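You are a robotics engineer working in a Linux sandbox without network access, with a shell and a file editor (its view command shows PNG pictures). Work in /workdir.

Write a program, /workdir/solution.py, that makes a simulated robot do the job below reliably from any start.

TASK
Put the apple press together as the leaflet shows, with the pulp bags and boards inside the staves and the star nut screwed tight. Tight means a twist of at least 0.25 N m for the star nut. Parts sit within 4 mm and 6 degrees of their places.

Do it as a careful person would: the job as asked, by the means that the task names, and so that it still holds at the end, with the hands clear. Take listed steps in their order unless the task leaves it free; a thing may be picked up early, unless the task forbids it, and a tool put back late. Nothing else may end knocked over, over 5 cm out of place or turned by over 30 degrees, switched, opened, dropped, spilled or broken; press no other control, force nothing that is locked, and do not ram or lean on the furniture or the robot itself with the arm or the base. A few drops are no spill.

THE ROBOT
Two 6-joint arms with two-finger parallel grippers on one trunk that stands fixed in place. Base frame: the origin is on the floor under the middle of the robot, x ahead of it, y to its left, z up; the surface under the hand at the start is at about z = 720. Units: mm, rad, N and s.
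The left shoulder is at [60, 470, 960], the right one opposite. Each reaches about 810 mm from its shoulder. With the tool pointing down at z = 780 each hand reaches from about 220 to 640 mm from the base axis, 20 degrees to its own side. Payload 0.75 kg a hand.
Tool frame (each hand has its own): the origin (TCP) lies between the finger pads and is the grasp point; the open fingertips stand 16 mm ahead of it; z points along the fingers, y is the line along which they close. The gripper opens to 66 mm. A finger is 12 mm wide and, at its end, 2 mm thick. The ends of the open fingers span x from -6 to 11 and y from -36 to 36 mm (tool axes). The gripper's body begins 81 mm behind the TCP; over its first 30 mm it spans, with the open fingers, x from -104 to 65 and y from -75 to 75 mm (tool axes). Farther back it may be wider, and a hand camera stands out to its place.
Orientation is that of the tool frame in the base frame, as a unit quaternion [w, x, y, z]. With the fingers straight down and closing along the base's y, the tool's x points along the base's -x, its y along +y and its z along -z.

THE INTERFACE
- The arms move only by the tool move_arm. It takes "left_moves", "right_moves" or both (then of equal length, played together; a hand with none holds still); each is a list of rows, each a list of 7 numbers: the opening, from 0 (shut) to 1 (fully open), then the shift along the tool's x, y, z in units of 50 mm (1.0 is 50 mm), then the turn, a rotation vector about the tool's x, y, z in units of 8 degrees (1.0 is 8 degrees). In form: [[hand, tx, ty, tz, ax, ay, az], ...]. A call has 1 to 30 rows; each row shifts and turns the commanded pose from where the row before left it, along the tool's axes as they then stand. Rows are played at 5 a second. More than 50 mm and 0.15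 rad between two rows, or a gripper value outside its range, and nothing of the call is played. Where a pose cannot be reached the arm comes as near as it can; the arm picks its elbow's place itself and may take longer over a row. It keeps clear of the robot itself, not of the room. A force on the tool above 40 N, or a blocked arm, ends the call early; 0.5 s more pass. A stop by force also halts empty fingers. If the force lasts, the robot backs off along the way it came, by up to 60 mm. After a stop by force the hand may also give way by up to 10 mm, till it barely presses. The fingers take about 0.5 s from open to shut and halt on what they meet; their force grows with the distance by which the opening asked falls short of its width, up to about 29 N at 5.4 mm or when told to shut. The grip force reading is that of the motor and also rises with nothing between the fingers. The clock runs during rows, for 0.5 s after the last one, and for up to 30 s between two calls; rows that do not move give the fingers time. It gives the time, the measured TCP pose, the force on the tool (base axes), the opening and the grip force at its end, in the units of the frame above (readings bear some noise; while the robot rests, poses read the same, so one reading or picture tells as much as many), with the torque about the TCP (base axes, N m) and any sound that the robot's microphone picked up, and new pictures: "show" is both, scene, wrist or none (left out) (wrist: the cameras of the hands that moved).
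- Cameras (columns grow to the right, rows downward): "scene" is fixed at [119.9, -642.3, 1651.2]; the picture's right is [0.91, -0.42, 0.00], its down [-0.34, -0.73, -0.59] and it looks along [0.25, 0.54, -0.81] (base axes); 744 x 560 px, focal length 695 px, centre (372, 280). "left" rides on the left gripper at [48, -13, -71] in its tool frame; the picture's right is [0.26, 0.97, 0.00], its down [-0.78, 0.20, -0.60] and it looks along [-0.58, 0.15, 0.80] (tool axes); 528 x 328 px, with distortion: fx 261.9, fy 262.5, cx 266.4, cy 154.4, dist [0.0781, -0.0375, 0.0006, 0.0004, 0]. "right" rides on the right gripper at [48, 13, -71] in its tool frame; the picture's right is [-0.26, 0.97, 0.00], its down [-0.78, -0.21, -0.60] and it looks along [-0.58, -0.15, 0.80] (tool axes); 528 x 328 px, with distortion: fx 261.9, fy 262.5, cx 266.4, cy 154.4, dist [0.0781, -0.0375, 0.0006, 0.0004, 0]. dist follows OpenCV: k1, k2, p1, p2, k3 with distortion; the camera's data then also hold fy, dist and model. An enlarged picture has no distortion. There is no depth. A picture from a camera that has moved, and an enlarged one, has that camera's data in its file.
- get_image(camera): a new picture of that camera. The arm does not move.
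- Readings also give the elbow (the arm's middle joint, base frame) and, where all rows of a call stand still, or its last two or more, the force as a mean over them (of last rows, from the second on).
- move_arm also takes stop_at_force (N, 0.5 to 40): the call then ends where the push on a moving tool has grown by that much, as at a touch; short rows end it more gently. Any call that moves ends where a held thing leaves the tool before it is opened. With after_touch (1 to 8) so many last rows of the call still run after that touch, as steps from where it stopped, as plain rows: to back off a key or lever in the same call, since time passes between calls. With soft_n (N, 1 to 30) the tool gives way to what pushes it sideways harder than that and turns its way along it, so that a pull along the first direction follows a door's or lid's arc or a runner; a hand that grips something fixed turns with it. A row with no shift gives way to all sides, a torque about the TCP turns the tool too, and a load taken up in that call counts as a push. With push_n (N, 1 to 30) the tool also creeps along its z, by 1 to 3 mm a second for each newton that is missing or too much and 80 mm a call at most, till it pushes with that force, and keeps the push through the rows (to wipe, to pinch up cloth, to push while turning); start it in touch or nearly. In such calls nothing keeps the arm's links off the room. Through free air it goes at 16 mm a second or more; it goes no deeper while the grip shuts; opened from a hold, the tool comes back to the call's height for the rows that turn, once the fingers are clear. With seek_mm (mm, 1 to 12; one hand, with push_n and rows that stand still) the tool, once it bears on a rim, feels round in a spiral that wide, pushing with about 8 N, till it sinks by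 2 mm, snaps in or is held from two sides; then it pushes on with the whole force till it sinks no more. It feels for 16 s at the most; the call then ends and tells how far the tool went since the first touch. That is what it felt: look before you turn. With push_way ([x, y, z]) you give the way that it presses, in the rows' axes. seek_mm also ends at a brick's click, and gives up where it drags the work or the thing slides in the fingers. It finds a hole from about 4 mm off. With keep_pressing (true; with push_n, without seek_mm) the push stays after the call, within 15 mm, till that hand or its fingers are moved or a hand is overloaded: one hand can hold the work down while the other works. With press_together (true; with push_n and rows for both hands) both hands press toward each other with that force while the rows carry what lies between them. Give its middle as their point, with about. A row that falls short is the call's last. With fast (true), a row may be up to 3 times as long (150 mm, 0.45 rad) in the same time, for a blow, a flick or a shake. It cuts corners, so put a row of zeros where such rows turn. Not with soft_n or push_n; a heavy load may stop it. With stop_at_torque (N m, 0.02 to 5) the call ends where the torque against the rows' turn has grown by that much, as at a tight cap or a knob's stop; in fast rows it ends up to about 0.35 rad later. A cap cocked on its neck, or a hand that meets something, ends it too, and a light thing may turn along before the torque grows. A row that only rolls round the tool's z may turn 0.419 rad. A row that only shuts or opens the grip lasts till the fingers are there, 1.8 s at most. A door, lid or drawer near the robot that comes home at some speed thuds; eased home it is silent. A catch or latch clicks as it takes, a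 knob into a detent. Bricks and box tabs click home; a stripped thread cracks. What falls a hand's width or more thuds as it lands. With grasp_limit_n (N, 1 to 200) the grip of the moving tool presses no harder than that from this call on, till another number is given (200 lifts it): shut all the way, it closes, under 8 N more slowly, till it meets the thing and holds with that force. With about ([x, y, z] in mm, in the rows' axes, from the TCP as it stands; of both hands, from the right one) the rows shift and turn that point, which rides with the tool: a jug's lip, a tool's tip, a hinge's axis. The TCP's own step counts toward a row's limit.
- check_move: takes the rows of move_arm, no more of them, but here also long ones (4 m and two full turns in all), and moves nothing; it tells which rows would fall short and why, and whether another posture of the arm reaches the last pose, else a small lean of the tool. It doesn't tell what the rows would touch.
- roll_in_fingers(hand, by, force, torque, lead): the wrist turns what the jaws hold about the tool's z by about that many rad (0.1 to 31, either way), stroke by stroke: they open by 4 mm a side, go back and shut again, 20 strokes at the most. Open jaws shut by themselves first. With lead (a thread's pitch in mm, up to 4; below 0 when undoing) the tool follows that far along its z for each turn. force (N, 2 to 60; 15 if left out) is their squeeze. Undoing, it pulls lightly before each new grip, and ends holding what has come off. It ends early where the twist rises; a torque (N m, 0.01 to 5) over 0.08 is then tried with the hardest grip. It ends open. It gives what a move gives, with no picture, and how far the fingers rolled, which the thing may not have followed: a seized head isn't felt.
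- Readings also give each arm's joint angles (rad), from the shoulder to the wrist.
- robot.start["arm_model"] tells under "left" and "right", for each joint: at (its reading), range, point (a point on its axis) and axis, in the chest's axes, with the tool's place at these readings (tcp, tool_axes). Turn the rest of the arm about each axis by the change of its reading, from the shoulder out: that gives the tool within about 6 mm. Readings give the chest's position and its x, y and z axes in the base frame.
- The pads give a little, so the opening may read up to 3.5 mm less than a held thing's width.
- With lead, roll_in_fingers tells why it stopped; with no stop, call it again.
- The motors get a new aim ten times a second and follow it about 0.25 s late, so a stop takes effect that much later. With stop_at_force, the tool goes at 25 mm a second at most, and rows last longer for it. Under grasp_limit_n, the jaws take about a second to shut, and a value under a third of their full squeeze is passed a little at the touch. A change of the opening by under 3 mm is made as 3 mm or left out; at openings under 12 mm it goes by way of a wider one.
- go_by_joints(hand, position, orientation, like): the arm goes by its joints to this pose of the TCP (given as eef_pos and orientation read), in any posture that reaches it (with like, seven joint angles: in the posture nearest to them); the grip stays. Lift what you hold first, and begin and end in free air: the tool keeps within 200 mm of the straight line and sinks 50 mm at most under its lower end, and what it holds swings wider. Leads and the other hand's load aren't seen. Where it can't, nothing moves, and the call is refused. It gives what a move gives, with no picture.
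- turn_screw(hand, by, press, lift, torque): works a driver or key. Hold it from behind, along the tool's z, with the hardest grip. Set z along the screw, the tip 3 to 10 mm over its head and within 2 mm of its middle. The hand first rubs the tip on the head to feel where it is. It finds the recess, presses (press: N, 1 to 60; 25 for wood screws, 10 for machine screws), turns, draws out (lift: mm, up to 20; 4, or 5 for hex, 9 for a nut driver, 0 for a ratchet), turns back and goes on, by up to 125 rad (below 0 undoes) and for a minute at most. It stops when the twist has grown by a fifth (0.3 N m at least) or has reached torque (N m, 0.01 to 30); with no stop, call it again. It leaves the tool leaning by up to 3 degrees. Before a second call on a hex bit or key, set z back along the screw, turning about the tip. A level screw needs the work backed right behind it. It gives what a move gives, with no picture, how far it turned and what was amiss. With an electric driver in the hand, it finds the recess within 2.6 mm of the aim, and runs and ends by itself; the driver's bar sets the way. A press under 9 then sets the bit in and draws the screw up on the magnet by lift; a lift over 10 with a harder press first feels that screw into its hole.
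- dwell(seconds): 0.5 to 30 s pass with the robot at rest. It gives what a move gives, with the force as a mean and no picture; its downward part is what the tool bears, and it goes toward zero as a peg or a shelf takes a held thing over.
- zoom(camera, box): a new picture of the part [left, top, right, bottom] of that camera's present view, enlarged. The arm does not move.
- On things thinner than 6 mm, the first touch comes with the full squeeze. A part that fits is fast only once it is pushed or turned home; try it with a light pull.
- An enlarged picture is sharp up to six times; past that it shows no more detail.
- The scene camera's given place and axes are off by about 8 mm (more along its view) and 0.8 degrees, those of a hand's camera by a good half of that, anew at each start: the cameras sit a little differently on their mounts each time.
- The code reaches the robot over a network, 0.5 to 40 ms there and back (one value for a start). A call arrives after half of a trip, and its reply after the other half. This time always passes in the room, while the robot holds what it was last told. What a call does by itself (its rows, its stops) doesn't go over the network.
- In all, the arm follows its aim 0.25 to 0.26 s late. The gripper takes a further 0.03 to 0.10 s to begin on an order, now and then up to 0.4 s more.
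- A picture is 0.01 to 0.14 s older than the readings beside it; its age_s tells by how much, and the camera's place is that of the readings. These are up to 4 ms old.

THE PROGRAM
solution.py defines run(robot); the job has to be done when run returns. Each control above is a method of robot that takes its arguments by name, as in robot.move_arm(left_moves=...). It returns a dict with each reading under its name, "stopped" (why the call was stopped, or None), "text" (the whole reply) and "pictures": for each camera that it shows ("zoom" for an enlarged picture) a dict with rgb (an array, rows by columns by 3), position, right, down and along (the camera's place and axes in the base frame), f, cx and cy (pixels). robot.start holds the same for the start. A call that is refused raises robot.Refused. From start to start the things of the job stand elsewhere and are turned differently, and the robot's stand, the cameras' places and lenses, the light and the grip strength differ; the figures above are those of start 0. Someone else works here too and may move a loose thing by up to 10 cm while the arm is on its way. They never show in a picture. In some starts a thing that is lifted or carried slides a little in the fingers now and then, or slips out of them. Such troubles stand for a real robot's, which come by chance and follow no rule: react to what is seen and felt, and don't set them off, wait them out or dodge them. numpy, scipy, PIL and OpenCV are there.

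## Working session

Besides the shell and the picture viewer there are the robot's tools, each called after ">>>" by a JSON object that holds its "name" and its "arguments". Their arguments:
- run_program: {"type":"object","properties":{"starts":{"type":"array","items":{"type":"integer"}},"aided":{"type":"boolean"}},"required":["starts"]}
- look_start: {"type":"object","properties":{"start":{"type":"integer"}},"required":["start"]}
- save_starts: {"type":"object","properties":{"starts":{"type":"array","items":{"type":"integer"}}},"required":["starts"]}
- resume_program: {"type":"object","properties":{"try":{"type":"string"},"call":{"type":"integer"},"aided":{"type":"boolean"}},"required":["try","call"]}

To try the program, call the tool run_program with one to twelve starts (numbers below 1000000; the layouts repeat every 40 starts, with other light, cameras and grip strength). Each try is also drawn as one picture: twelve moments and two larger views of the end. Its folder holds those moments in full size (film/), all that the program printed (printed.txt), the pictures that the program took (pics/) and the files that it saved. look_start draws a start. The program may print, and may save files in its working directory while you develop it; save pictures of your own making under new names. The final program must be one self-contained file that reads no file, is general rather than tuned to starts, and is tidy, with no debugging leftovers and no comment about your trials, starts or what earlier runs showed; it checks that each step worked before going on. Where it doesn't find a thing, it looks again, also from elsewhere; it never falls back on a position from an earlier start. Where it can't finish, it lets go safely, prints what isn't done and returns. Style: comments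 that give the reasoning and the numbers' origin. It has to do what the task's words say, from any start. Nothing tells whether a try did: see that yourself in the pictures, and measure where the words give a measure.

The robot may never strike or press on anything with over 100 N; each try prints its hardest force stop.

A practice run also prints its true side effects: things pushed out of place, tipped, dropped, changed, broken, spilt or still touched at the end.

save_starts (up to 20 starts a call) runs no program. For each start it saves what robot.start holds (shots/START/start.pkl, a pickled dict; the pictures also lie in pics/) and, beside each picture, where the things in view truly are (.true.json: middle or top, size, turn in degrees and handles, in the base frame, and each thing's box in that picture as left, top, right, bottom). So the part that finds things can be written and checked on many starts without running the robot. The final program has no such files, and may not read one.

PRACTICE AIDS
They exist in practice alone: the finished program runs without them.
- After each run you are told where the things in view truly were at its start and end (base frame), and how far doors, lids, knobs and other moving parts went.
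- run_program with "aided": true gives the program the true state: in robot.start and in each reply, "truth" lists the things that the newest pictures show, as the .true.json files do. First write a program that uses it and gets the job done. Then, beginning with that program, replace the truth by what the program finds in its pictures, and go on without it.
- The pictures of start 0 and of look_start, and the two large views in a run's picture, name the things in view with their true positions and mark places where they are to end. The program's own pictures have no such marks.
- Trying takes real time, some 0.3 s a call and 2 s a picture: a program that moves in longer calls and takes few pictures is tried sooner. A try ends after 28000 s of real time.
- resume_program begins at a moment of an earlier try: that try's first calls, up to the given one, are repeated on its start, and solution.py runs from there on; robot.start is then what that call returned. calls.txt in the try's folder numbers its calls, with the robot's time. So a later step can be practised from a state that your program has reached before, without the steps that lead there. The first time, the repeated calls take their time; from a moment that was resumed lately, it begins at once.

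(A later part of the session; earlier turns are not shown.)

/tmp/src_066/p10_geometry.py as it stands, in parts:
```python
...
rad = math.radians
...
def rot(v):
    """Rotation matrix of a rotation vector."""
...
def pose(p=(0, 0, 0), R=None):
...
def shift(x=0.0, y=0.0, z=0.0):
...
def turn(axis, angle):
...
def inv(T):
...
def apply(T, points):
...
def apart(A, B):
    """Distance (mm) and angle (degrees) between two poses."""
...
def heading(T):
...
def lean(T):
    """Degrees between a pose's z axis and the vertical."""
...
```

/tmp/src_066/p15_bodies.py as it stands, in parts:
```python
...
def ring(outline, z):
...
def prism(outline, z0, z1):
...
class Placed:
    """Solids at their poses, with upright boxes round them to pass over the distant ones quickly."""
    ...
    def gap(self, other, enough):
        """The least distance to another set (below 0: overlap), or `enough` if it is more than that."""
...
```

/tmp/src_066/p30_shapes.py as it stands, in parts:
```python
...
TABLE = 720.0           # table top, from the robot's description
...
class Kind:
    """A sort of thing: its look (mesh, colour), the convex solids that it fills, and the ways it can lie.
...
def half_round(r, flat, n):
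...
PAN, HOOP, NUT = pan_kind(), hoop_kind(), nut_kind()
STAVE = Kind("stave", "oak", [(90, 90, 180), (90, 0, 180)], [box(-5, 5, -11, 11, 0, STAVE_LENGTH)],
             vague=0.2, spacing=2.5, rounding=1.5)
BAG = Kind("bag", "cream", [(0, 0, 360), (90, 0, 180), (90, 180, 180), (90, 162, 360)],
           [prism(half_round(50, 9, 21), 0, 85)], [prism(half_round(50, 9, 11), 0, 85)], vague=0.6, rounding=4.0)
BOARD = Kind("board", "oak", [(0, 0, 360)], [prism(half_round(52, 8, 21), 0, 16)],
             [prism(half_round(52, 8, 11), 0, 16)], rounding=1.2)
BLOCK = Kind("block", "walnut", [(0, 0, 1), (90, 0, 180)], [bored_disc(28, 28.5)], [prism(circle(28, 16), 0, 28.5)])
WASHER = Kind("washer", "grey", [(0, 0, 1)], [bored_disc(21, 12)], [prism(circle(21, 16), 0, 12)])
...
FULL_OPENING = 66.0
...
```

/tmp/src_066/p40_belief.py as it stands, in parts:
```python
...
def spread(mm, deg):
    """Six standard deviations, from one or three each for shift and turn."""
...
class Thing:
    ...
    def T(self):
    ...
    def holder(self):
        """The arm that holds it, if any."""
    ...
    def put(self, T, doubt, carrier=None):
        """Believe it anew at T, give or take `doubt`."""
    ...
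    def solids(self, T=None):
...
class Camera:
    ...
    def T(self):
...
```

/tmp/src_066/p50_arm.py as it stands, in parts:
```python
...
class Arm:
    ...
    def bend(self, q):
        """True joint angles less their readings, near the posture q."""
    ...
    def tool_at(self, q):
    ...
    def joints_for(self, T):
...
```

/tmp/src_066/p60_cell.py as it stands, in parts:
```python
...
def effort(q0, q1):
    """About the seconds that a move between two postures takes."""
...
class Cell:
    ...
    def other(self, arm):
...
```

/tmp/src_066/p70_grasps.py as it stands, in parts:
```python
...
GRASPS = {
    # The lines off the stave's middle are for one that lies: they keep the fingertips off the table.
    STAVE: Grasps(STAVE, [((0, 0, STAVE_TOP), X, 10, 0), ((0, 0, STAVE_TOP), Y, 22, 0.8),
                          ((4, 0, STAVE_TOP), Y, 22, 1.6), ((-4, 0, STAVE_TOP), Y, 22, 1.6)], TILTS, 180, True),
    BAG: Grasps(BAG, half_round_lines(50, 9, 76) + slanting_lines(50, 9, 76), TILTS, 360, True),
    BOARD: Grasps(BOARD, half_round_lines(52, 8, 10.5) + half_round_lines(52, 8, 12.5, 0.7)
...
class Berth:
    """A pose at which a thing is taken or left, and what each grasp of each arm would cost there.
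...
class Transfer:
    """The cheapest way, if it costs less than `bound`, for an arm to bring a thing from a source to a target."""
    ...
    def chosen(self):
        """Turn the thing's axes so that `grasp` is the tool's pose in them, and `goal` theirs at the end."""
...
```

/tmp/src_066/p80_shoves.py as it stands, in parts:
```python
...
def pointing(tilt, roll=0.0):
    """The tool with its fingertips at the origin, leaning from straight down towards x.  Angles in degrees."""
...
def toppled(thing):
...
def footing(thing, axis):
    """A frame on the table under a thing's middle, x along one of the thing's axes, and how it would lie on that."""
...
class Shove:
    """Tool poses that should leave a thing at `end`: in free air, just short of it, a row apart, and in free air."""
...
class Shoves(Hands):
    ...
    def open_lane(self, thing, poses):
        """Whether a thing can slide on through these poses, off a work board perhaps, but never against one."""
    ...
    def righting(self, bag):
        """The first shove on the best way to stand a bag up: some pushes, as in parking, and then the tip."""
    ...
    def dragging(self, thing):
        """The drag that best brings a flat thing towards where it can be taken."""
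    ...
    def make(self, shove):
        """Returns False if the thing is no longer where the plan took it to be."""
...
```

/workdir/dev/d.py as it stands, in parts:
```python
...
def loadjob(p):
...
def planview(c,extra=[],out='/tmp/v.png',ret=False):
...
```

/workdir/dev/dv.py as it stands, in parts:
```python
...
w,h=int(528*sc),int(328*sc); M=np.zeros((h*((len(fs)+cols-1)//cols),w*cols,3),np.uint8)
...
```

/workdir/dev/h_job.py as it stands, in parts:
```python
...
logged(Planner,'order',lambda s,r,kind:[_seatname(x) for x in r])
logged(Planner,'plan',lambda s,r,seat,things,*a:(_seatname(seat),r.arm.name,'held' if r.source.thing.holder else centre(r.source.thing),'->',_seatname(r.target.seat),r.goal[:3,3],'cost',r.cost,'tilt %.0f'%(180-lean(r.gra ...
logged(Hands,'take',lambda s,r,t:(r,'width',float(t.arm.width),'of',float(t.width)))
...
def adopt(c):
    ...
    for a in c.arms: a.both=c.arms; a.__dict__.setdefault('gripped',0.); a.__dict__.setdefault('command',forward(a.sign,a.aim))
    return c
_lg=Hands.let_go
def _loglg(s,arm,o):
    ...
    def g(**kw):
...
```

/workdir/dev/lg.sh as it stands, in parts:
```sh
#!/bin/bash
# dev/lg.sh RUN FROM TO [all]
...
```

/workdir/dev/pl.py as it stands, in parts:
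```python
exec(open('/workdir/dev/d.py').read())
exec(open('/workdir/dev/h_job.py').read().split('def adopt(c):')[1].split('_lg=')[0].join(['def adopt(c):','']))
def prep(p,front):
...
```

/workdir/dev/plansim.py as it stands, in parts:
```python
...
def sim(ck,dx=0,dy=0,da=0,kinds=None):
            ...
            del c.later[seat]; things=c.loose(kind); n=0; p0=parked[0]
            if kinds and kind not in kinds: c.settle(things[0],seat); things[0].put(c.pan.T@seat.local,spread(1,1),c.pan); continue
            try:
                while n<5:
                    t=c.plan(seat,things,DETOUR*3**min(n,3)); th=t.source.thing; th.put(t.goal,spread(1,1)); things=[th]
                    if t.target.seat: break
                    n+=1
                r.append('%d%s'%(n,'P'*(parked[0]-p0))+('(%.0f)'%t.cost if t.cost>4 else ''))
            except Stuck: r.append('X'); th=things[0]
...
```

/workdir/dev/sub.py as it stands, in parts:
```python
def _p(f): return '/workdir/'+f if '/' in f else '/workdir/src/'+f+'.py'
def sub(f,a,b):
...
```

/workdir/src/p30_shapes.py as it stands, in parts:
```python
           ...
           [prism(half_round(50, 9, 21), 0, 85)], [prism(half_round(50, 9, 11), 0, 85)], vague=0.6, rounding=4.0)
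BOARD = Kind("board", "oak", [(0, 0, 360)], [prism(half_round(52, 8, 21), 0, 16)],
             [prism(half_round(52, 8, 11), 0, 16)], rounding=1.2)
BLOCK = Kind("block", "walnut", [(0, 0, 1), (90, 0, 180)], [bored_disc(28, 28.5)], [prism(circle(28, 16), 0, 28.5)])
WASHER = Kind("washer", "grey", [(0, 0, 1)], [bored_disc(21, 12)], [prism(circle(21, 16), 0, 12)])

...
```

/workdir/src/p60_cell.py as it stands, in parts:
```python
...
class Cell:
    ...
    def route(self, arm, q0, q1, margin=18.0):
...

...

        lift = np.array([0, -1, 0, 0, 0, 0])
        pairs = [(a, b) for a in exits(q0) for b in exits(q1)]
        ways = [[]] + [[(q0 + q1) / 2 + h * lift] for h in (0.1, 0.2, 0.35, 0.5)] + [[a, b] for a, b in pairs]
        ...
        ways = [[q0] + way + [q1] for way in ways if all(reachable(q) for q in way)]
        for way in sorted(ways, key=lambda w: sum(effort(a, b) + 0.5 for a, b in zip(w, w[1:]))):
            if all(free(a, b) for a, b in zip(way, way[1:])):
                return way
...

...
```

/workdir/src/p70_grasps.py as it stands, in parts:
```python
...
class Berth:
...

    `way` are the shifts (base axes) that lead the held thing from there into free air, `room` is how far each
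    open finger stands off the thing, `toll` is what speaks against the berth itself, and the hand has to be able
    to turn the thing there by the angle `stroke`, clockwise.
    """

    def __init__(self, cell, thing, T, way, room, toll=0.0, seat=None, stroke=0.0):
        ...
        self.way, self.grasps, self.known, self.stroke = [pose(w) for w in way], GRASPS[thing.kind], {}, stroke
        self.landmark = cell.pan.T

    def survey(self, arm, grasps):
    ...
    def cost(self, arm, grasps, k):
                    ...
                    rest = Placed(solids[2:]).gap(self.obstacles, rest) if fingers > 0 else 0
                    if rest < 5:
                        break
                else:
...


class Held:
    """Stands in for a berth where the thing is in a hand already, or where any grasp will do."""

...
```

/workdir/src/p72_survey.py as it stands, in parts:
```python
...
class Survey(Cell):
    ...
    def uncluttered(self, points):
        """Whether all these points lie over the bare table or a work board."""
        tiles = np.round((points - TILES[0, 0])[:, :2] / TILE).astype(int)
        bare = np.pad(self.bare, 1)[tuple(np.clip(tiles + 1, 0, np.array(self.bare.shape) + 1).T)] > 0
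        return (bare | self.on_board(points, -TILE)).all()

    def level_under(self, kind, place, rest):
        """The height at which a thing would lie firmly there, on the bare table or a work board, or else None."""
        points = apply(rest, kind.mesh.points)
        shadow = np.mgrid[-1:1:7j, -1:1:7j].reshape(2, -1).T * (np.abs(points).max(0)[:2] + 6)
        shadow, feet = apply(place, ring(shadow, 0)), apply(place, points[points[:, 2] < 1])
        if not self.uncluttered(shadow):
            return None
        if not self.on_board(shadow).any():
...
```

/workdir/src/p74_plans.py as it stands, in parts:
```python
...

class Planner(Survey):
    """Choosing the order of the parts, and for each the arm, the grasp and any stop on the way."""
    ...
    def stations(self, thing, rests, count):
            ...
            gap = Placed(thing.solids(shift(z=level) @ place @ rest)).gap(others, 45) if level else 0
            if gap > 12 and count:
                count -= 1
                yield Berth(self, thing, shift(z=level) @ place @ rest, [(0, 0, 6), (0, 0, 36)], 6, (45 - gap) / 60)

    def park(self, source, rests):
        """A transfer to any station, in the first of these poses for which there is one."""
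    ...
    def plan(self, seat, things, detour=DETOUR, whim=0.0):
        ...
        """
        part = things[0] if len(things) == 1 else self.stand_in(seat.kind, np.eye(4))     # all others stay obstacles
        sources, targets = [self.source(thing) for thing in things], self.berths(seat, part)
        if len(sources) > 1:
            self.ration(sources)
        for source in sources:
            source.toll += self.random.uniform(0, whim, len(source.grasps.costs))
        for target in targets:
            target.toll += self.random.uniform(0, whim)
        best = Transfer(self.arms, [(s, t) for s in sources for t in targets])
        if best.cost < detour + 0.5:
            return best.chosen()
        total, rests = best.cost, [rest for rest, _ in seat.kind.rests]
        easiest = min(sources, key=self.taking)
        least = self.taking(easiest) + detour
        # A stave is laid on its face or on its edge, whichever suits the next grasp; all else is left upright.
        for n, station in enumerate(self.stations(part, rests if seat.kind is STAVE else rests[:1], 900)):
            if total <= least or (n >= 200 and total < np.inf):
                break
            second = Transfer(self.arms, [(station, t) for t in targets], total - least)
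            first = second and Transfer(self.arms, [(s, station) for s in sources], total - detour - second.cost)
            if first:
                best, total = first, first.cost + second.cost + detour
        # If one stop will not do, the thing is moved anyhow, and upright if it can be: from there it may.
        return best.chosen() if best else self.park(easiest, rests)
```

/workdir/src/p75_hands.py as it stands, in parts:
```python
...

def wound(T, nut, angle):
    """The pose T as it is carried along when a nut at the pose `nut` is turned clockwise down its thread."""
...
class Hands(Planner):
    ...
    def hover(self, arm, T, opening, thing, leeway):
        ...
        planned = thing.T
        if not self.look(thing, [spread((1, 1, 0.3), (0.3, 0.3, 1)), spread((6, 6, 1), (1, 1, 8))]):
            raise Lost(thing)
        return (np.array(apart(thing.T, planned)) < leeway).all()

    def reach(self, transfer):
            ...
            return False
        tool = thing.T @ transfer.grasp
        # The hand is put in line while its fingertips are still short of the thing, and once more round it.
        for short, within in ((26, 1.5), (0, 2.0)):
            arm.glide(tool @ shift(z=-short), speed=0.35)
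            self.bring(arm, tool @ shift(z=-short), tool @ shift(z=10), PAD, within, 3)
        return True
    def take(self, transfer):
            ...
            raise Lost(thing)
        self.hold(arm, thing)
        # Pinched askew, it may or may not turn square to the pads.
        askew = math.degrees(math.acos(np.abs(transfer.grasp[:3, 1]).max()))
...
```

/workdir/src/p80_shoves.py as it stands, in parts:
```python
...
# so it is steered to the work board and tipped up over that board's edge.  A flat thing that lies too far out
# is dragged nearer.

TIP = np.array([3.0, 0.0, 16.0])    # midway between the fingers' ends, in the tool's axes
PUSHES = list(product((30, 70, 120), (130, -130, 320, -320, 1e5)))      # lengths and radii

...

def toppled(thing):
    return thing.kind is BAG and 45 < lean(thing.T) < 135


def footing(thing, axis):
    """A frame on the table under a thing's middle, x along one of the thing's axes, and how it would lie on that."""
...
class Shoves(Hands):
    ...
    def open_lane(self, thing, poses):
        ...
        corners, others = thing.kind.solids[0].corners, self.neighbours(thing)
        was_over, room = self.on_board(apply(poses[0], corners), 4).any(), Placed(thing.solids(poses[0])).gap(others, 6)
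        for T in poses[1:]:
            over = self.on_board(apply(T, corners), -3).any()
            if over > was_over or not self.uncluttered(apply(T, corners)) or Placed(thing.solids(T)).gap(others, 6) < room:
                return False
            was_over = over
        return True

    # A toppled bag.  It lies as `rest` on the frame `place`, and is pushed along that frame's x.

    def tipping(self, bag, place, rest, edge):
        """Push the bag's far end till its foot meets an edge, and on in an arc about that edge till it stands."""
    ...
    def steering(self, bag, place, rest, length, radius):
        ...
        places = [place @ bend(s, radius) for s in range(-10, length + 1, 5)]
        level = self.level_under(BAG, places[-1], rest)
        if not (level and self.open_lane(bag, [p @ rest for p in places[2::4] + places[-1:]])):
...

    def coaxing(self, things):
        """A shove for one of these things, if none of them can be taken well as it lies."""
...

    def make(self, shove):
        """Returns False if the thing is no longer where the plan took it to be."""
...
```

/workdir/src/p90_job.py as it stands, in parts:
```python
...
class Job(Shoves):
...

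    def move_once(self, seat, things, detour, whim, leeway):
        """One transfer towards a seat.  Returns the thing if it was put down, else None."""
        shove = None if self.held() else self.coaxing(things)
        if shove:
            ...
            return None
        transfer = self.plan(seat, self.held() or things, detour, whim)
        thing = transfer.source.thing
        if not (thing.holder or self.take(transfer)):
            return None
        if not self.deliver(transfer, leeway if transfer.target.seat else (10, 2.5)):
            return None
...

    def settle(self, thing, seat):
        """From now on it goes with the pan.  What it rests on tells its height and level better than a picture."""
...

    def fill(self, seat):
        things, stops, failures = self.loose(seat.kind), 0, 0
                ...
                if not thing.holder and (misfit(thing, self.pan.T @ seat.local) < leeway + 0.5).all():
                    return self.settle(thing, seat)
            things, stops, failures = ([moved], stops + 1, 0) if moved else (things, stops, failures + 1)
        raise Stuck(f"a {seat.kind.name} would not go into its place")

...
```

```bash
cd /workdir; cat > /tmp/a.py <<'E'
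exec(open('/workdir/dev/d.py').read())
c=loadjob('066_start18/ck_480.pkl'); g=GRASPS[STAVE]; seat=STAVE_SEATS[1]
things=c.loose(STAVE); part=c.stand_in(STAVE,np.eye(4)); B=c.berths(seat,part); S=[c.source(t) for t in things]
desc=lambda k:'%s%+d'%('X' if abs(g.poses[k][0,1])>.5 else 'Y',round(180-lean(g.poses[k])))
for a in c.arms:
    ok=[(k,min(b.cost(a,g,k)[0] for b in B)) for k in range(len(g.poses))]
    print(a.name,'seat',[(k,desc(k),round(v,1)) for k,v in ok if v<np.inf])
    ok=[(k,min(b.cost(a,g,k)[0] for b in S)) for k in range(len(g.poses))]
    print(a.name,'rack',sorted(set(desc(k) for k,v in ok if v<np.inf)))
n=0; rests=[r for r,_ in STAVE.rests]; two=[]; one=[]
for st in c.stations(part,rests,400):
    n+=1; s=Transfer(c.arms,[(st,t) for t in B]); f=Transfer(c.arms,[(x,st) for x in S])
    edge=st.T[2,3]>729 or abs(st.T[2,1])>.5
    if s: two.append(st.T); print('second',apply(st.T,STAVE.mesh.middle).round(),st.T[:3,2].round(2),'edge' if abs(st.T[2,1])>.5 else 'face',s.arm.name,round(s.cost,1),bool(f))
    if f: one.append(st.T)
print(n,len(two),len(one))
planview(c,[([(STAVE.solids[0],T) for T in one],(0,160,0)),([(STAVE.solids[0],T) for T in two],(255,0,0))])
E
python /tmp/a.py
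```

```text
left seat []
left rack ['X+0', 'X+16', 'X+24', 'X+32', 'X+40', 'X+48', 'X+56', 'X+64', 'X+72', 'X+8', 'X+80', 'Y+0', 'Y+16', 'Y+24', 'Y+32', 'Y+40', 'Y+48', 'Y+56', 'Y+64', 'Y+72', 'Y+8', 'Y+80']
right seat [(10, 'X+40', np.float64(0.6)), (12, 'X+32', np.float64(0.5)), (14, 'X+24', np.float64(0.3)), (27, 'X+24', np.float64(0.3)), (29, 'X+32', np.float64(0.5)), (31, 'X+40', np.float64(0.6))]
right rack []
400 0 118
```

View /tmp/v.png

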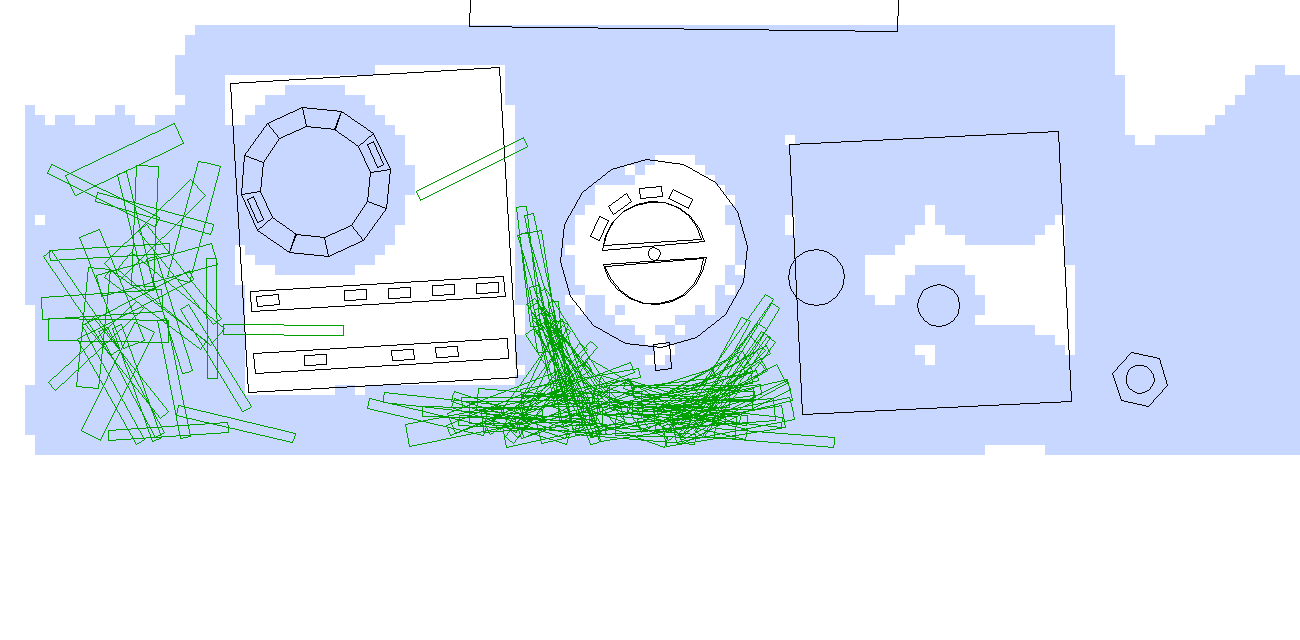

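```bash
cd /workdir; python - <<'E'
exec(open('/workdir/dev/sub.py').read())
sub('p70_grasps','''class Held:
''','''class Offer(Berth):
    """A thing at T as one arm, in the posture q, holds it out to the other."""

    def __init__(self, cell, thing, T, giver, q):
        super().__init__(cell, thing, T, [], 8.5)
        self.giver, self.shunned = giver, Placed(giver.solids(q, FULL_OPENING))

    def least(self, arm, grasps):
        return super().least(arm, grasps) + (np.inf if arm is self.giver else 0)


class Held:
''')
sub('p70_grasps','''        self.landmark = cell.pan.T
''','''        self.landmark, self.shunned = cell.pan.T, None
''')
sub('p70_grasps','''                    if rest < 5:
''','''                    if rest < 5 or (self.shunned and Placed(solids).gap(self.shunned, 40) < 40):
''')
sub('p70_grasps','''    `way` are the shifts (base axes) that lead the held thing from there into free air, `room` is how far each
    open finger stands off the thing, `toll` is what speaks against the berth itself, and the hand has to be able
    to turn the thing there by the angle `stroke`, clockwise.
''','''    `way` are the shifts (base axes) that lead the held thing from there into free air; a berth in mid-air has none.
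    `room` is how far each open finger stands off the thing, `toll` is what speaks against the berth itself, and
    the hand has to be able to turn the thing there by the angle `stroke`, clockwise.
''')
sub('p74_plans','''    def park(self, source, rests):''','''    def meetings(self, stave):
        """Berths in mid-air, drawn at random, at which one hand could hold a stave by one end for the other.

        A lying stave can only be taken nearly square to its length, which does not suit every pocket.
        """
        others = self.neighbours(stave)
        for _ in range(900):
            x, y, z = self.random.uniform((260, -150, 50), (520, 150, 260))
            slant, slope, roll = np.radians(self.random.normal((90, 90, 0), (25, 20, 40)))
            T = shift(x, y, TABLE + z) @ turn(Z, slant) @ turn(Y, slope) @ turn(Z, roll) @ shift(*-STAVE.mesh.middle)
            if Placed(stave.solids(T)).gap(others, 30) >= 30:
                # Were it to fall, it had better fall only a little way, and onto the bare table.
                below = Placed(stave.solids(shift(z=25 - z) @ T)).gap(others, 30)
                edge = max(self.off_table(apply(T, STAVE.mesh.corners)).max() + 30, 0)
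                yield Berth(self, stave, T, [], 8.5, z / 200 + (30 - max(below, 0) + edge) / 25)

    def park(self, source, rests):''')
cut('p74_plans','        part = things[0] if len(things) == 1',None,'''        part = things[0] if len(things) == 1 else self.stand_in(seat.kind, np.eye(4))     # all others stay obstacles
        sources, targets = [self.source(thing) for thing in things], self.berths(seat, part)
        if len(sources) > 1:
            self.ration(sources)
        elif part.holder and part.kind is STAVE:
            sources.append(Offer(self, part, part.T, part.holder, part.holder.q))
        for source in sources:
            source.toll += self.random.uniform(0, whim, len(source.grasps.costs))
        for target in targets:
            target.toll += self.random.uniform(0, whim)
        best = Transfer(self.arms, [(s, t) for s in sources for t in targets])
        if best.cost < detour + 0.5:
            return best.chosen()
        total, rests, easiest = best.cost, [rest for rest, _ in seat.kind.rests], min(sources, key=self.taking)
        # A stave is handed over, or laid on its face or its edge, whichever suits the next grasp; all else stays upright.
        for stops in ([self.meetings(part), self.stations(part, rests, 900)] if seat.kind is STAVE
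                      else [self.stations(part, rests[:1], 900)]):
            for n, stop in enumerate(stops):
                if total <= self.taking(easiest) + detour or (n >= 200 and total < np.inf):
                    break
                first = Transfer(self.arms, [(s, stop) for s in sources], total - detour)
                if first:
                    if not stop.way:
                        stop = Offer(self, part, stop.T, first.arm, first.arm.joints_for(first.goal @ first.grasp))
                    second = Transfer(self.arms, [(stop, t) for t in targets], total - detour - first.cost)
                    if second:
                        best, total = first, first.cost + second.cost + detour
        # If one stop will not do, the thing is moved anyhow, and upright if it can be: from there it may.
        return best.chosen() if best else self.park(easiest, rests)
''')
sub('p74_plans','''                if total <= self.taking(easiest) + detour or''','''                if total <= least or''')
sub('p74_plans','''        # A stave is handed over, or''','''        least = self.taking(easiest) + detour
        # A stave is handed over, or''')
sub('p75_hands','''        if not self.look(thing, [spread((1, 1, 0.3), (0.3, 0.3, 1)), spread((6, 6, 1), (1, 1, 8))]):
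            raise Lost(thing)
''','''        if not (self.look_in_hand(thing.holder) if thing.holder else
                self.look(thing, [spread((1, 1, 0.3), (0.3, 0.3, 1)), spread((6, 6, 1), (1, 1, 8))])):
            raise Lost(thing)
''')
sub('p75_hands','''        tool = thing.T @ transfer.grasp
        # The hand is put in line while its fingertips are still short of the thing, and once more round it.
        for short, within in ((26, 1.5), (0, 2.0)):
''','''        # The hand is put in line while its fingertips are still short of the thing, and once more round it.
        for short, within in ((26, 1.5), (0, 2.0)):
            tool = thing.T @ transfer.grasp
''')
sub('p75_hands','''        self.hold(arm, thing)
''','''        giver = thing.holder
        self.hold(arm, thing)
        if giver:
            giver.load = None
            self.let_go(giver, giver.gripped + 20)
''')
sub('p90_job','''        if not (thing.holder or self.take(transfer)):
            return None
''','''        if not (thing.holder is transfer.arm or self.take(transfer)):
            return None
        if not transfer.target.way:
            self.approach(transfer.arm, transfer.goal @ inv(thing.local))
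            return thing
''')
sub('p90_job','Returns the thing if it was put down, else None.','Returns the thing if it was put down or is held out, else None.')
E
python - <<'E'
s=open('/workdir/dev/plansim.py').read()
s=s.replace("""th=t.source.thing; th.put(t.goal,spread(1,1)); things=[th]
""","""th=t.source.thing; things=[th]
                    for a in c.arms: a.load=None
                    th.put(t.goal,spread(1,1))
                    if not t.target.way:
                        a=t.arm; q=a.joints_for(t.goal@t.grasp); a.arrive(q-a.bend(q)); a.arrive(q-a.bend(a.reading)); a.width=t.width-1; a.load=th; th.put(a.tool@inv(t.grasp),spread(1,1),a); hs+=' H(%.0f,%.0f,%.0f;%.1f)'%(*th.middle,t.cost)
""").replace("n=0; p0","n=0; hs=''; p0").replace("+('(%.0f)'","+hs+('(%.0f)'")
open('/workdir/dev/plansim.py','w').write(s)
E
(python dev/plansim.py 066_start18/ck_95.pkl 0 0 0 STAVE; python dev/plansim.py 066_start1/ck_98.pkl 0 0 0 STAVE) & python dev/plansim.py 066_start6/ck_100.pkl 0 0 0 STAVE; wait; sed -n 1,165p src/p15_bodies.py | grep -n "class Placed" -A32
```

```text
066_start6/ck_100.pkl (0.0, 0.0, 0.0) [523.  64.] 109 | sta 0 0 0 0 0 0 0 1 H(467,-90,856;1.9) 1 H(446,-89,881;1.8) 0 0 0 | 16s
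066_start18/ck_95.pkl (0.0, 0.0, 0.0) [545. -34.] -85 | sta 1 H(428,-149,840;1.6) 0 1 0 1 H(383,-47,773;1.4) 0 0 0 0 1 H(390,-114,912;1.6) 0 0 | 30s
066_start1/ck_98.pkl (0.0, 0.0, 0.0) [534.   1.] -87 | sta 0 1 0 1 H(350,43,846;1.3) 0 0 0 0 0 0 0 0 | 20s
143:class Placed:
144-    """Solids at their poses, with upright boxes round them to pass over the distant ones quickly."""
145-
146-    def __init__(self, pairs):
147-        self.pairs = pairs
148-        self.corners = [apply(T, s.corners) for s, T in pairs]
149-        self.low = np.array([c.min(0) for c in self.corners]).reshape(-1, 3)
150-        self.high = np.array([c.max(0) for c in self.corners]).reshape(-1, 3)
151-
152-    def gap(self, other, enough):
153-        """The least distance to another set (below 0: overlap), or `enough` if it is more than that."""
154-        boxes = np.maximum(self.low[:, None] - other.high, other.low - self.high[:, None]).max(2)
155-        for i, j in zip(*np.nonzero(boxes < enough)):
156-            (a, A), (b, B) = self.pairs[i], other.pairs[j]
157-            # Two convex solids are parted along a face's normal or across two edges, if at all.
158-            u, v = a.edges @ A[:3, :3].T, b.edges @ B[:3, :3].T
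159-            across = (u[:, None, [1, 2, 0]] * v[:, [2, 0, 1]] - u[:, None, [2, 0, 1]] * v[:, [1, 2, 0]]).reshape(-1, 3)
160-            across /= np.sqrt((across ** 2).sum(1, keepdims=True)) + 1e-9
161-            axes = np.concatenate([a.axes @ A[:3, :3].T, b.axes @ B[:3, :3].T, across]).T
162-            p, q = self.corners[i] @ axes, other.corners[j] @ axes
163-            parted = np.maximum(p.min(0) - q.max(0), q.min(0) - p.max(0))[(axes ** 2).sum(0) > 0.9].max()
164-            enough = min(enough, max(parted, boxes[i, j]))
165-        return enough
```

```bash
cd /workdir; python - <<'E'
exec(open('/workdir/dev/sub.py').read())
sub('p75_hands','''def wound(T, nut, angle):''','''def levelled(thing, T):
    """A thing's own place and heading at the height and level of the pose T, which pictures tell less well."""
    middle = thing.kind.mesh.middle
    R = rot(Z * heading(thing.T @ inv(T))) @ T[:3, :3]
    return pose((*thing.middle[:2], apply(T, middle)[2]), R) @ shift(*-middle)


def wound(T, nut, angle):''')
cut('p90_job','    def settle(self, thing, seat):','    def fill(self','')
sub('p90_job','''                    return self.settle(thing, seat)
            things, stops, failures = ([moved], stops + 1, 0) if moved else (things, stops, failures + 1)
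''','''                    thing.put(levelled(thing, self.pan.T @ seat.local), spread(0.8, 0.8), self.pan)
                    thing.seat = seat
                    return
            stops, failures = (stops + 1, 0) if moved else (stops, failures + 1)
            things = [moved] if moved else things if failures < 3 else self.loose(seat.kind)
''')
sub('p90_job','''            raise Lost(thing)
        return thing

''','''            raise Lost(thing)
        if not transfer.target.seat and max(apart(levelled(thing, transfer.goal), thing.T)) < 5:
            thing.put(levelled(thing, transfer.goal), spread((0.8, 0.8, 0.3), (0.3, 0.3, 0.8)))
        return thing

''')
sub('dev/h_job.py',"""'way',r.target.way[-1][:3,3]))""","""'way',r.target.way[-1][:3,3] if r.target.way else 'MID-AIR'))""")
sub('dev/h_job.py',"""'held' if r.source.thing.holder else""","""('held' if r.source.thing.holder is r.arm else 'OFFERED') if r.source.thing.holder else""")
sub('dev/h_job.py',"""    return c
_lg=""","""    for a in c.arms: c.sighted.setdefault(a.camera,np.eye(4))
    return c
_lg=""")
sub('dev/plansim.py',"c.settle(things[0],seat); things[0]","things[0].seat=seat; things[0]")
E
grep -H -A1 "LOST" runs/0[456]*/log.txt | grep -E "LOST" | sed 's/runs\///; s/\/log.txt://' | sed -E 's/ +/ /g' | awk '{print $1,$2,$5,$NF}' | sort -u | awk '{printf "%s | ",$0} END{print ""}' | cut -c1-3000; echo; grep -H "FOUND stave" runs/0[456]*/log.txt | sed -E 's/ +/ /g; s/runs\///; s/\/log.txt://'
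```

```text
043_start121095 1373 [455.75 held | 043_start3 640 stave held | 043_start9 235 board held | 060_start6 115 board 736.66] | 060_start6 139 board 735.05] | 060_start6 def if log('FOUND',th.kind.name,centre(th),'lean',lean(th.T)) | 061_start7 111 bag 743.61] | 062_start7 111 bag 743.61] | 062_start7 124 bag 740.74] | 062_start7 142 bag ] | 062_start7 176 bag ] | 064_start6 109 board 736.89] | 064_start6 143 board 735.24] | 065_start15 106 bag ] | 066_start1 178 board ] | 066_start1 264 board ] | 066_start1 296 board 728.06] | 066_start1 309 board 728.07] | 066_start1 345 board 728.13] | 066_start12 198 board held | 066_start14 217 board held | 066_start14 def if log('FOUND',th.kind.name,centre(th),'lean',lean(th.T)) | 066_start15 145 bag ] | 066_start15 707 hoop held | 066_start15 765 block held | 066_start3 220 bag held | 066_start3 283 bag held | 066_start5 135 bag held | 066_start6 183 pan 822.07] | 066_start6 226 pan 809.67] | 066_start6 229 pan 809.67] | 066_start7 151 bag ] | 066_start7 165 bag 740.56] | 066_start7 179 bag ] | 066_start7 321 board held | 066_start71061 0 [345.53 733.54] | 

043_start3 704 0 FOUND stave [242.06 419.19 731.01] lean 90.08
```

```bash
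cd /workdir; dev/lg.sh 066_start3 200 330 | head -40; cat dev/sh3.py; dev/lg.sh 066_start14 196 330 | head -30
```

```text
203 deliver True off [-1.79 1.23 0.4 ] [0.25 0.49 -0.14]
206 FILLED bag0 misfit 1.7 mm 0.1 deg
206 plan bag6 right [329.75 -149.06 771.59] -> bag6 [477.5 22.82 750.06] cost 2.13 tilt 24 w 39.28 way [-24.91 1.75 45.02]
219 STOP move_arm stopped in row 8 (right hand): the held thing left the tool; the commanded pose is now the measured one
220 LOST bag [328.44 -149.74 815.48] held
220 let go of nothing, width 0.00
234 cover 6
234 candidates bag 0.53 (320,-172) l0 | 0.18 (428,-290) l92 | 0.12 (348,-194) l5 | 0.12 (342,-173) l93 | 0.11 (445,-275) l4
240 confirm ['bag'] false: []
240 FOUND bag [320.59 -170.83 771.5 ] lean 0.16
240 plan bag6 right [320.59 -170.83 771.5 ] -> station [321.03 39.67 720. ] cost 0.17 tilt 8 w 41.00 way [0. 0. 36.]
251 take True width 41.10 of 41.00
260 arrive True off [0.72 -0.29 4.73] [-0.15 0.32 0.44] grasp off 1.5 mm 0.7 deg
265 deliver True off [1.09 -0.41 -0.11] [-0.12 0.29 0.48]
267 plan bag6 left [293.85 50.34 762.46] -> bag6 [478.37 23.86 750.08] cost 1.13 tilt 16 w 37.65 way [-24.9 1.75 45.02]
278 take True width 39.20 of 37.65
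282 STOP move_arm stopped in row 6 (left hand): the held thing left the tool; the commanded pose is now the measured one
283 LOST bag [374.34 23.43 872.96] held
283 let go of nothing, width 0.00
303 cover 9
303 candidates bag 0.70 (300,39) l89 | 0.42 (300,36) l90 | 0.32 (304,42) l91 | 0.20 (238,29) l89 | 0.16 (331,44) l90
307 confirm ['bag'] false: []
307 FOUND bag [299.65 37.83 740.44] lean 90.25
307 Traceback (most recent call last):
exec(open('/workdir/dev/d.py').read())
rng=np.random.default_rng(1); ims=[]
import collections
why=collections.Counter()
_ol=Shoves.open_lane; _lu=Survey.level_under; _si=Shove.__init__
def ol(s,*a): r=_ol(s,*a); why['lane',bool(r)]+=1; return r
def lu(s,*a): r=_lu(s,*a); why['level',bool(r)]+=1; return r
def si(s,*a): _si(s,*a); why['shove',bool(s)]+=1
Shoves.open_lane=ol; Survey.level_under=lu; Shove.__init__=si
for n in (12,17,2,3,18,14):
    f=sorted(glob.glob(f'/workdir/runs/043_start{n}/ck_*.pkl'),key=lambda f:int(f.split('_')[-1][:-4]))
    c=loadjob(f[0].split('runs/')[1]); ex=[]
    for bag in c.loose(BAG):
        T0=bag.T; other=[b for b in c.loose(BAG) if b is not bag][0]; c.things.remove(other)
        for k in range(2):
            for _ in range(200):
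                rest=BAG.rests[1+k%2][0]; place=shift(*(apply(T0,BAG.mesh.middle)[:2]+rng.normal(size=2)*40))@turn(Z,rng.uniform(0,7)); lv=c.level_under(BAG,place,rest)
                if lv and Placed(bag.solids(shift(z=lv)@place@rest)).gap(c.neighbours(bag),3)>=3: break
            why.clear(); bag.local=shift(z=lv)@place@rest; s=c.coaxing([bag]); ex.append((bag.solids(),(0,160,0) if s else (255,0,0)))
            if not s: print(n,k,bag.middle,dict(why))
        bag.local=T0; c.things.append(other)
    ims.append(cv2.resize(planview(c,ex,ret=True)[:,450:],None,fx=.6,fy=.6,interpolation=cv2.INTER_AREA))
show(ims,3)
196 deliver True off [0.72 -0.27 0.82] [0.09 -0.1 0.33]
200 FILLED board0 misfit 0.4 mm 0.5 deg
200 plan board6 right [548.46 -294.81 734.16] -> board6 [454.65 6.11 834.91] cost 2.88 tilt 16 w 40.79 way [24.71 -3.84 26.99]
212 take True width 39.40 of 40.79
216 STOP move_arm stopped in row 14 (right hand): the held thing left the tool; the commanded pose is now the measured one
216 SOUND ['heard: thud']
217 LOST board [518.27 -388.93 1075.83] held
217 let go of nothing, width 0.00
235 cover 8
235 candidates board 0.23 (456,-255) l3 | 0.12 (488,-271) l5 | 0.06 (506,-262) l2
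271 cover 18
271 candidates board 0.25 (537,210) l2 | 0.16 (378,351) l1
275 confirm ['board'] false: ['board']
275 Traceback (most recent call last):
```

```bash
cd /workdir; python - <<'E'
exec(open('/workdir/dev/sub.py').read())
sub('p60_cell','''        for way in sorted(ways, key=lambda w: sum(effort(a, b) + 0.5 for a, b in zip(w, w[1:]))):
''','''        for way in sorted(ways, key=toll):
''')
sub('p60_cell','''        lift = np.array([0, -1, 0, 0, 0, 0])
''','''        def toll(way):
            """A load is carried low, so that it would not fall far."""
            height = arm.tool_at(np.array(way))[:, 2, 3].max() if arm.load else 0
            return sum(effort(a, b) + 0.5 for a, b in zip(way, way[1:])) + height / 60

        lift = np.array([0, -1, 0, 0, 0, 0])
''')
sub('p30_shapes','''BOARD = Kind("board", "oak", [(0, 0, 360)], [prism(half_round(52, 8, 21), 0, 16)],
             [prism(half_round(52, 8, 11), 0, 16)], rounding=1.2)''','''BOARD = Kind("board", "oak", [(0, 0, 360), (90, 0, 180), (90, 180, 180)],
             [prism(half_round(52, 8, 21), 0, 16)], [prism(half_round(52, 8, 11), 0, 16)], rounding=1.2)''')
sub('p30_shapes','''WASHER = Kind("washer", "grey", [(0, 0, 1)],''','''WASHER = Kind("washer", "grey", [(0, 0, 1), (90, 0, 180)],''')
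E
ls runs/066_start3/dbg | awk -F_ '$1>=303' | head; cat > /tmp/a.py <<'E'
exec(open('/workdir/dev/d.py').read())
c=loadjob('066_start3/ck_206.pkl'); bag,=c.loose(BAG)
print(open('/workdir/runs/066_start3/printed.txt').read()[-300:])
planview(c,[([(BAG.solids[0],shift(299.6,37.8,720)@BAG.rests[2][0])],(255,0,0))])
E
python /tmp/a.py; python dev/dv.py 066_start3 '030[4-7]*bag*' 2 1; cp /tmp/v.png /tmp/v2.png; python /tmp/a.py >/dev/null
```

```text
0303_153_pan_r.jpg
0303_cover00.jpg
0303_cover01.jpg
0303_cover02.jpg
0303_cover03.jpg
0303_cover04.jpg
0303_cover05.jpg
0303_cover06.jpg
0303_cover07.jpg
0303_cover08.jpg
move a bag
Trying another way: no way was found to move a bag
FAILED <run_path>.Stuck: a bag would not go into its place
calls 309 real 1263 cpu 272 undone: put in 1 x bag, put in 2 x board, put in 12 x stave, put in 1 x hoop, put in 1 x block, put in 1 x washer, put in 1 x nut, screw the nut tight

4
```

View /tmp/v.png

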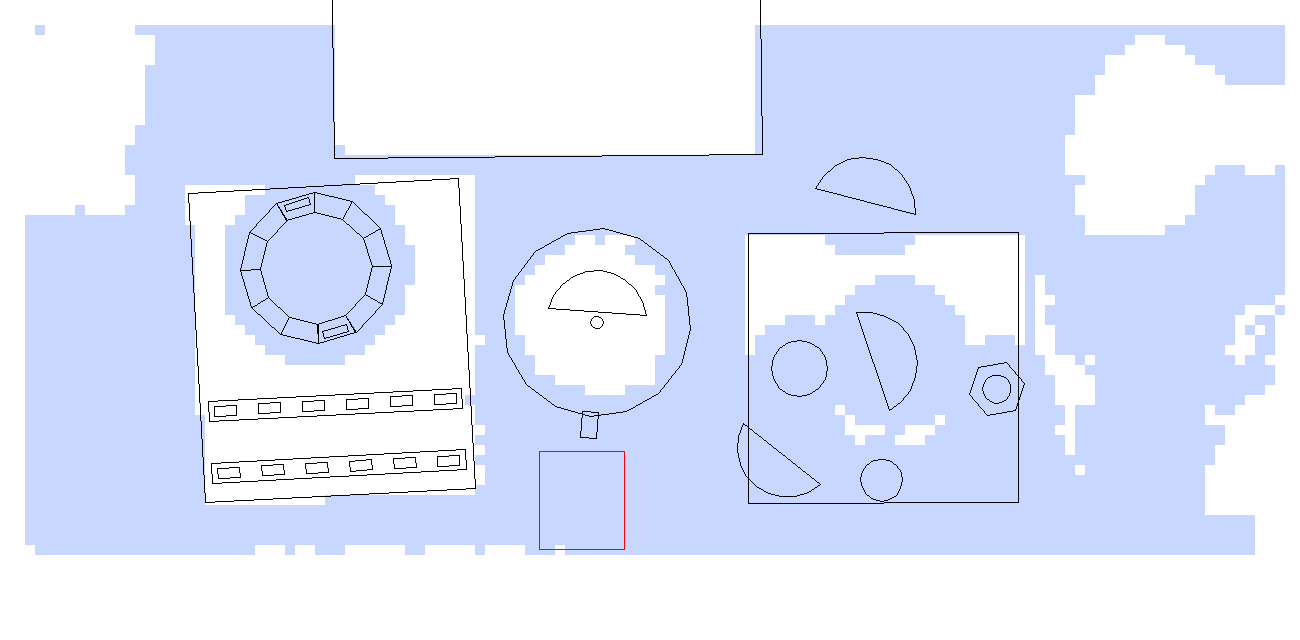

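View /tmp/v2.png

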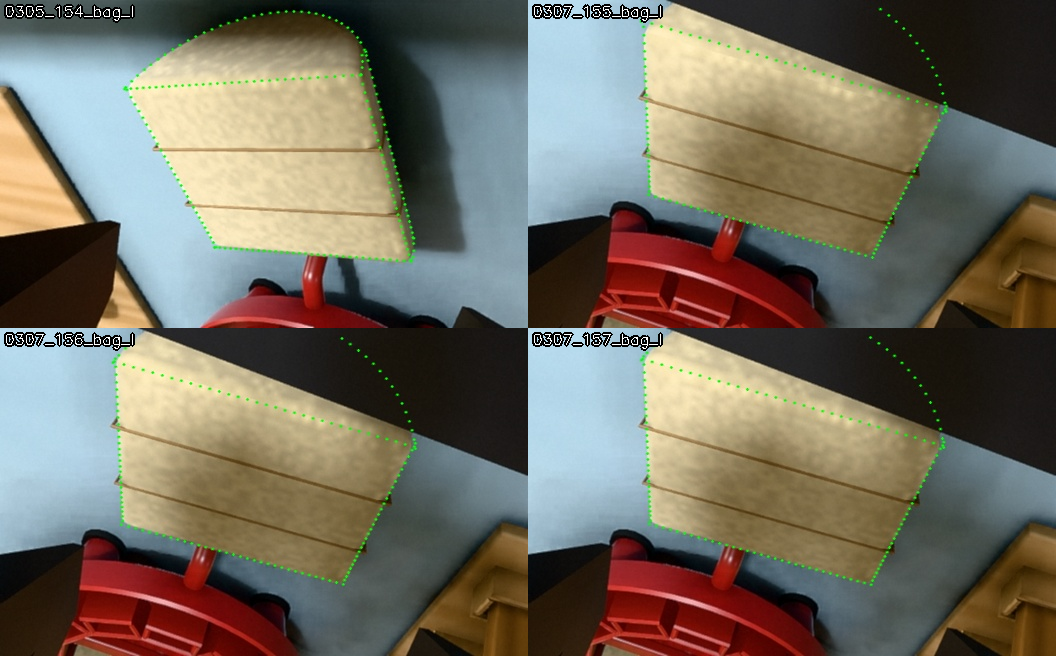

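```bash
cd /workdir; python - <<'E'
exec(open('/workdir/dev/sub.py').read())
sub('p72_survey','''        """Whether all these points lie over the bare table or a work board."""''','''        """Which of these points lie over the bare table or a work board."""''')
sub('p72_survey','return (bare | self.on_board(points, -TILE)).all()','return bare | self.on_board(points, -TILE)')
sub('p72_survey','if not self.uncluttered(shadow):','if not self.uncluttered(shadow).all():')
sub('p72_survey','''    def level_under(self, kind, place, rest):
        """The height at which a thing would lie firmly there, on the bare table or a work board, or else None."""
        points = apply(rest, kind.mesh.points)
        shadow = np.mgrid[-1:1:7j, -1:1:7j].reshape(2, -1).T * (np.abs(points).max(0)[:2] + 6)
        shadow, feet = apply(place, ring(shadow, 0)), apply(place, points[points[:, 2] < 1])
        if not self.uncluttered(shadow).all():
''','''    def level_under(self, kind, place, rest, overhang=0):
        """The height at which a thing would lie firmly there, on the bare table or a work board, or else None."""
        points = apply(rest, kind.mesh.points)
        shadow = np.mgrid[-1:1:7j, -1:1:7j].reshape(2, -1).T * (np.abs(points).max(0)[:2] + 6)
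        shadow, feet = apply(place, ring(shadow, 0)), apply(place, points[points[:, 2] < 1])
        if not self.uncluttered(shadow + overhang * (place[:3, 3] - shadow)).all():
''')
sub('p74_plans','''            if gap > 12 and count:
''','''            if gap > 12 and count and all(math.dist(bag.middle[:2], (x, y)) > 200 for bag in filter(toppled, self.things)):
''')
sub('p74_plans','''class Planner(Survey):''','''def toppled(thing):
    return thing.kind is BAG and 45 < lean(thing.T) < 135 and not thing.holder


class Planner(Survey):''')
cut('p80_shoves','def toppled(thing):','def footing')
sub('p80_shoves','''# is dragged nearer.
''','''# is dragged nearer, and one that has landed on its edge is felled.
''')
cut('p80_shoves','''        was_over, room = self.on_board''','    # A toppled bag.','''        was_over, room = self.on_board(apply(poses[0], corners), 4).any(), Placed(thing.solids(poses[0])).gap(others, 6)
        core = corners + OVERHANG * (thing.kind.mesh.middle - corners)
        for T in poses[1:]:
            over = self.on_board(apply(T, corners), -3).any()
            if (over > was_over or not self.uncluttered(apply(T, core)).all()
                    or Placed(thing.solids(T)).gap(others, 6) < room):
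                return False
            was_over = over
        return True

''')
sub('p80_shoves','''PUSHES = list''','''OVERHANG = 0.3                      # the share of a thing's radius that may stick out over the table's edge
PUSHES = list''')
sub('p80_shoves','level = self.level_under(BAG, places[-1], rest)','level = self.level_under(BAG, places[-1], rest, OVERHANG)')
cut('p80_shoves','    def coaxing(self, things):','    def make(self','''    # Anything else.

    def poking(self, thing):
        """The short push that does most good, if any does: it fells what stands on edge and shifts what is hemmed in."""
        points, others, pokes = apply(thing.T, thing.kind.mesh.points), self.neighbours(thing), []

        def plight(T):
            taking = self.taking(Berth(self, thing, T, LIFT, 5))
            return min(taking, 4 * DETOUR) - Placed(thing.solids(T)).gap(others, 60) / 20

        place = shift(z=points[:, 2].min() - TABLE) @ footing(thing, 2 * (45 < lean(thing.T) < 135))[0]
        for place in [place @ turn(Z, rad(degrees)) for degrees in range(0, 360, 30)]:
            x, y, z = apply(inv(place), points).T
            thin = x.max() < 0.35 * z.max()
            motion = shift(x.max()) @ turn(Y, math.pi / 2) @ shift(-x.max()) if thin else shift(30)
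            end, up = place @ motion @ inv(place) @ thing.T, z.max() - 10 if thin else 7
            if self.open_lane(thing, [thing.T, end]) or (thin and self.level_under(thing.kind, *footing_at(thing, end))):
                back = x[(abs(y) < 14) & (z > up - 8)].min(initial=0)
                for tilt in (30, 15, 50):
                    tools = np.array([place @ shift(back + s, 0, up) @ pointing(tilt) for s in [*range(-14, 27, 5), 16]])
                    shove = Shove(self, thing, np.array([tools[0] @ shift(z=-55), *tools, tools[-1] @ shift(z=-55)]), 14, end)
                    if shove:
                        pokes.append((plight(end) + shove.cost / 2, shove))
                        break
        cost, shove = min(pokes, key=lambda poke: poke[0], default=(np.inf, None))
        return shove if cost < plight(thing.T) else None

    def handy(self, thing):
        return not toppled(thing) and self.taking(self.source(thing)) < 3 * DETOUR

    def coaxing(self, thing):
        """A shove that leads straight to a thing's being handy, if there is one."""
        if thing.kind in (BOARD, BLOCK, WASHER):
            return self.poking(thing) if 15 < lean(thing.T) < 165 else self.dragging(thing)
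        return toppled(thing) and self.righting(thing)

    def hindrance(self, thing):
        """A loose part that has to be moved aside, with nearer ones perhaps, before a thing can be got at."""
        things = self.things
        parts = [t for t in things if t.kind in (BOARD, BLOCK, WASHER, NUT) and t is not thing and not t.seat
                 and math.dist(t.middle, thing.middle) < 300 and self.handy(t)]
        for part in sorted(parts, key=lambda t: math.dist(t.middle, thing.middle)):
            self.things = [t for t in self.things if t is not part]
            if self.handy(thing) or self.coaxing(thing):
                break
        else:
            part = None
        self.things = things
        return part

''')
sub('p80_shoves',"            if self.open_lane(thing, [thing.T, end]) or (thin and self.level_under(thing.kind, *footing_at(thing, end))):","            if self.open_lane(thing, [thing.T, end]):")
sub('p90_job','''    def move_once(self, seat''','''    def coax(self, things):
        """Do something about one of these things, none of which is handy.  Returns False if nothing can be done."""
        for remedy, thing in product((self.coaxing, self.hindrance, self.poking), things):
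            found = remedy(thing)
            if isinstance(found, Thing):
                if self.take(self.park(self.source(found), [found.kind.rests[0][0]])):
                    self.set_down(found)
            elif found and self.make(found):
                self.find_again(thing)
            if found:
                return True
        return False

    def move_once(self, seat''')
cut('p90_job','        shove = None if self.held()','        transfer = self.plan(seat','''        if any(thing.kind is not seat.kind for thing in self.held()):
            return self.set_down(*self.held())
        if not (self.held() or any(map(self.handy, things))) and self.coax(things):
            return None
''')
E
cat > /tmp/a.py <<'E'
exec(open('/workdir/dev/d.py').read())
c=loadjob('066_start3/ck_206.pkl'); bag,=c.loose(BAG); bag.local=shift(299.6,37.8,720)@turn(Z,rad(2))@BAG.rests[2][0]
ex=[]
for k in range(8):
    t0=time.time()
    for rem in (c.coaxing,c.hindrance,c.poking):
        f=rem(bag); print(rem.__name__,bool(f),'%.0fs'%(time.time()-t0))
        if f: break
    if not f: break
    if isinstance(f,Thing):
        t=c.park(c.source(f),[f.kind.rests[0][0]]); f.local=t.goal; print(' park',f.kind.name,f.middle)
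    else:
        ex.append((bag.solids(),(255,0,0))); bag.local=f.end; print(' shove',f.arm.name,f.cost,bag.middle,lean(bag.T))
    if not toppled(bag): break
planview(c,ex)
E
python /tmp/a.py
```

```text
coaxing False 1s
hindrance False 1s
poking True 1s
 shove right 0.13707783890401867 [283.7   63.24 740.5 ] 90.0
coaxing False 0s
hindrance False 1s
poking False 1s
```

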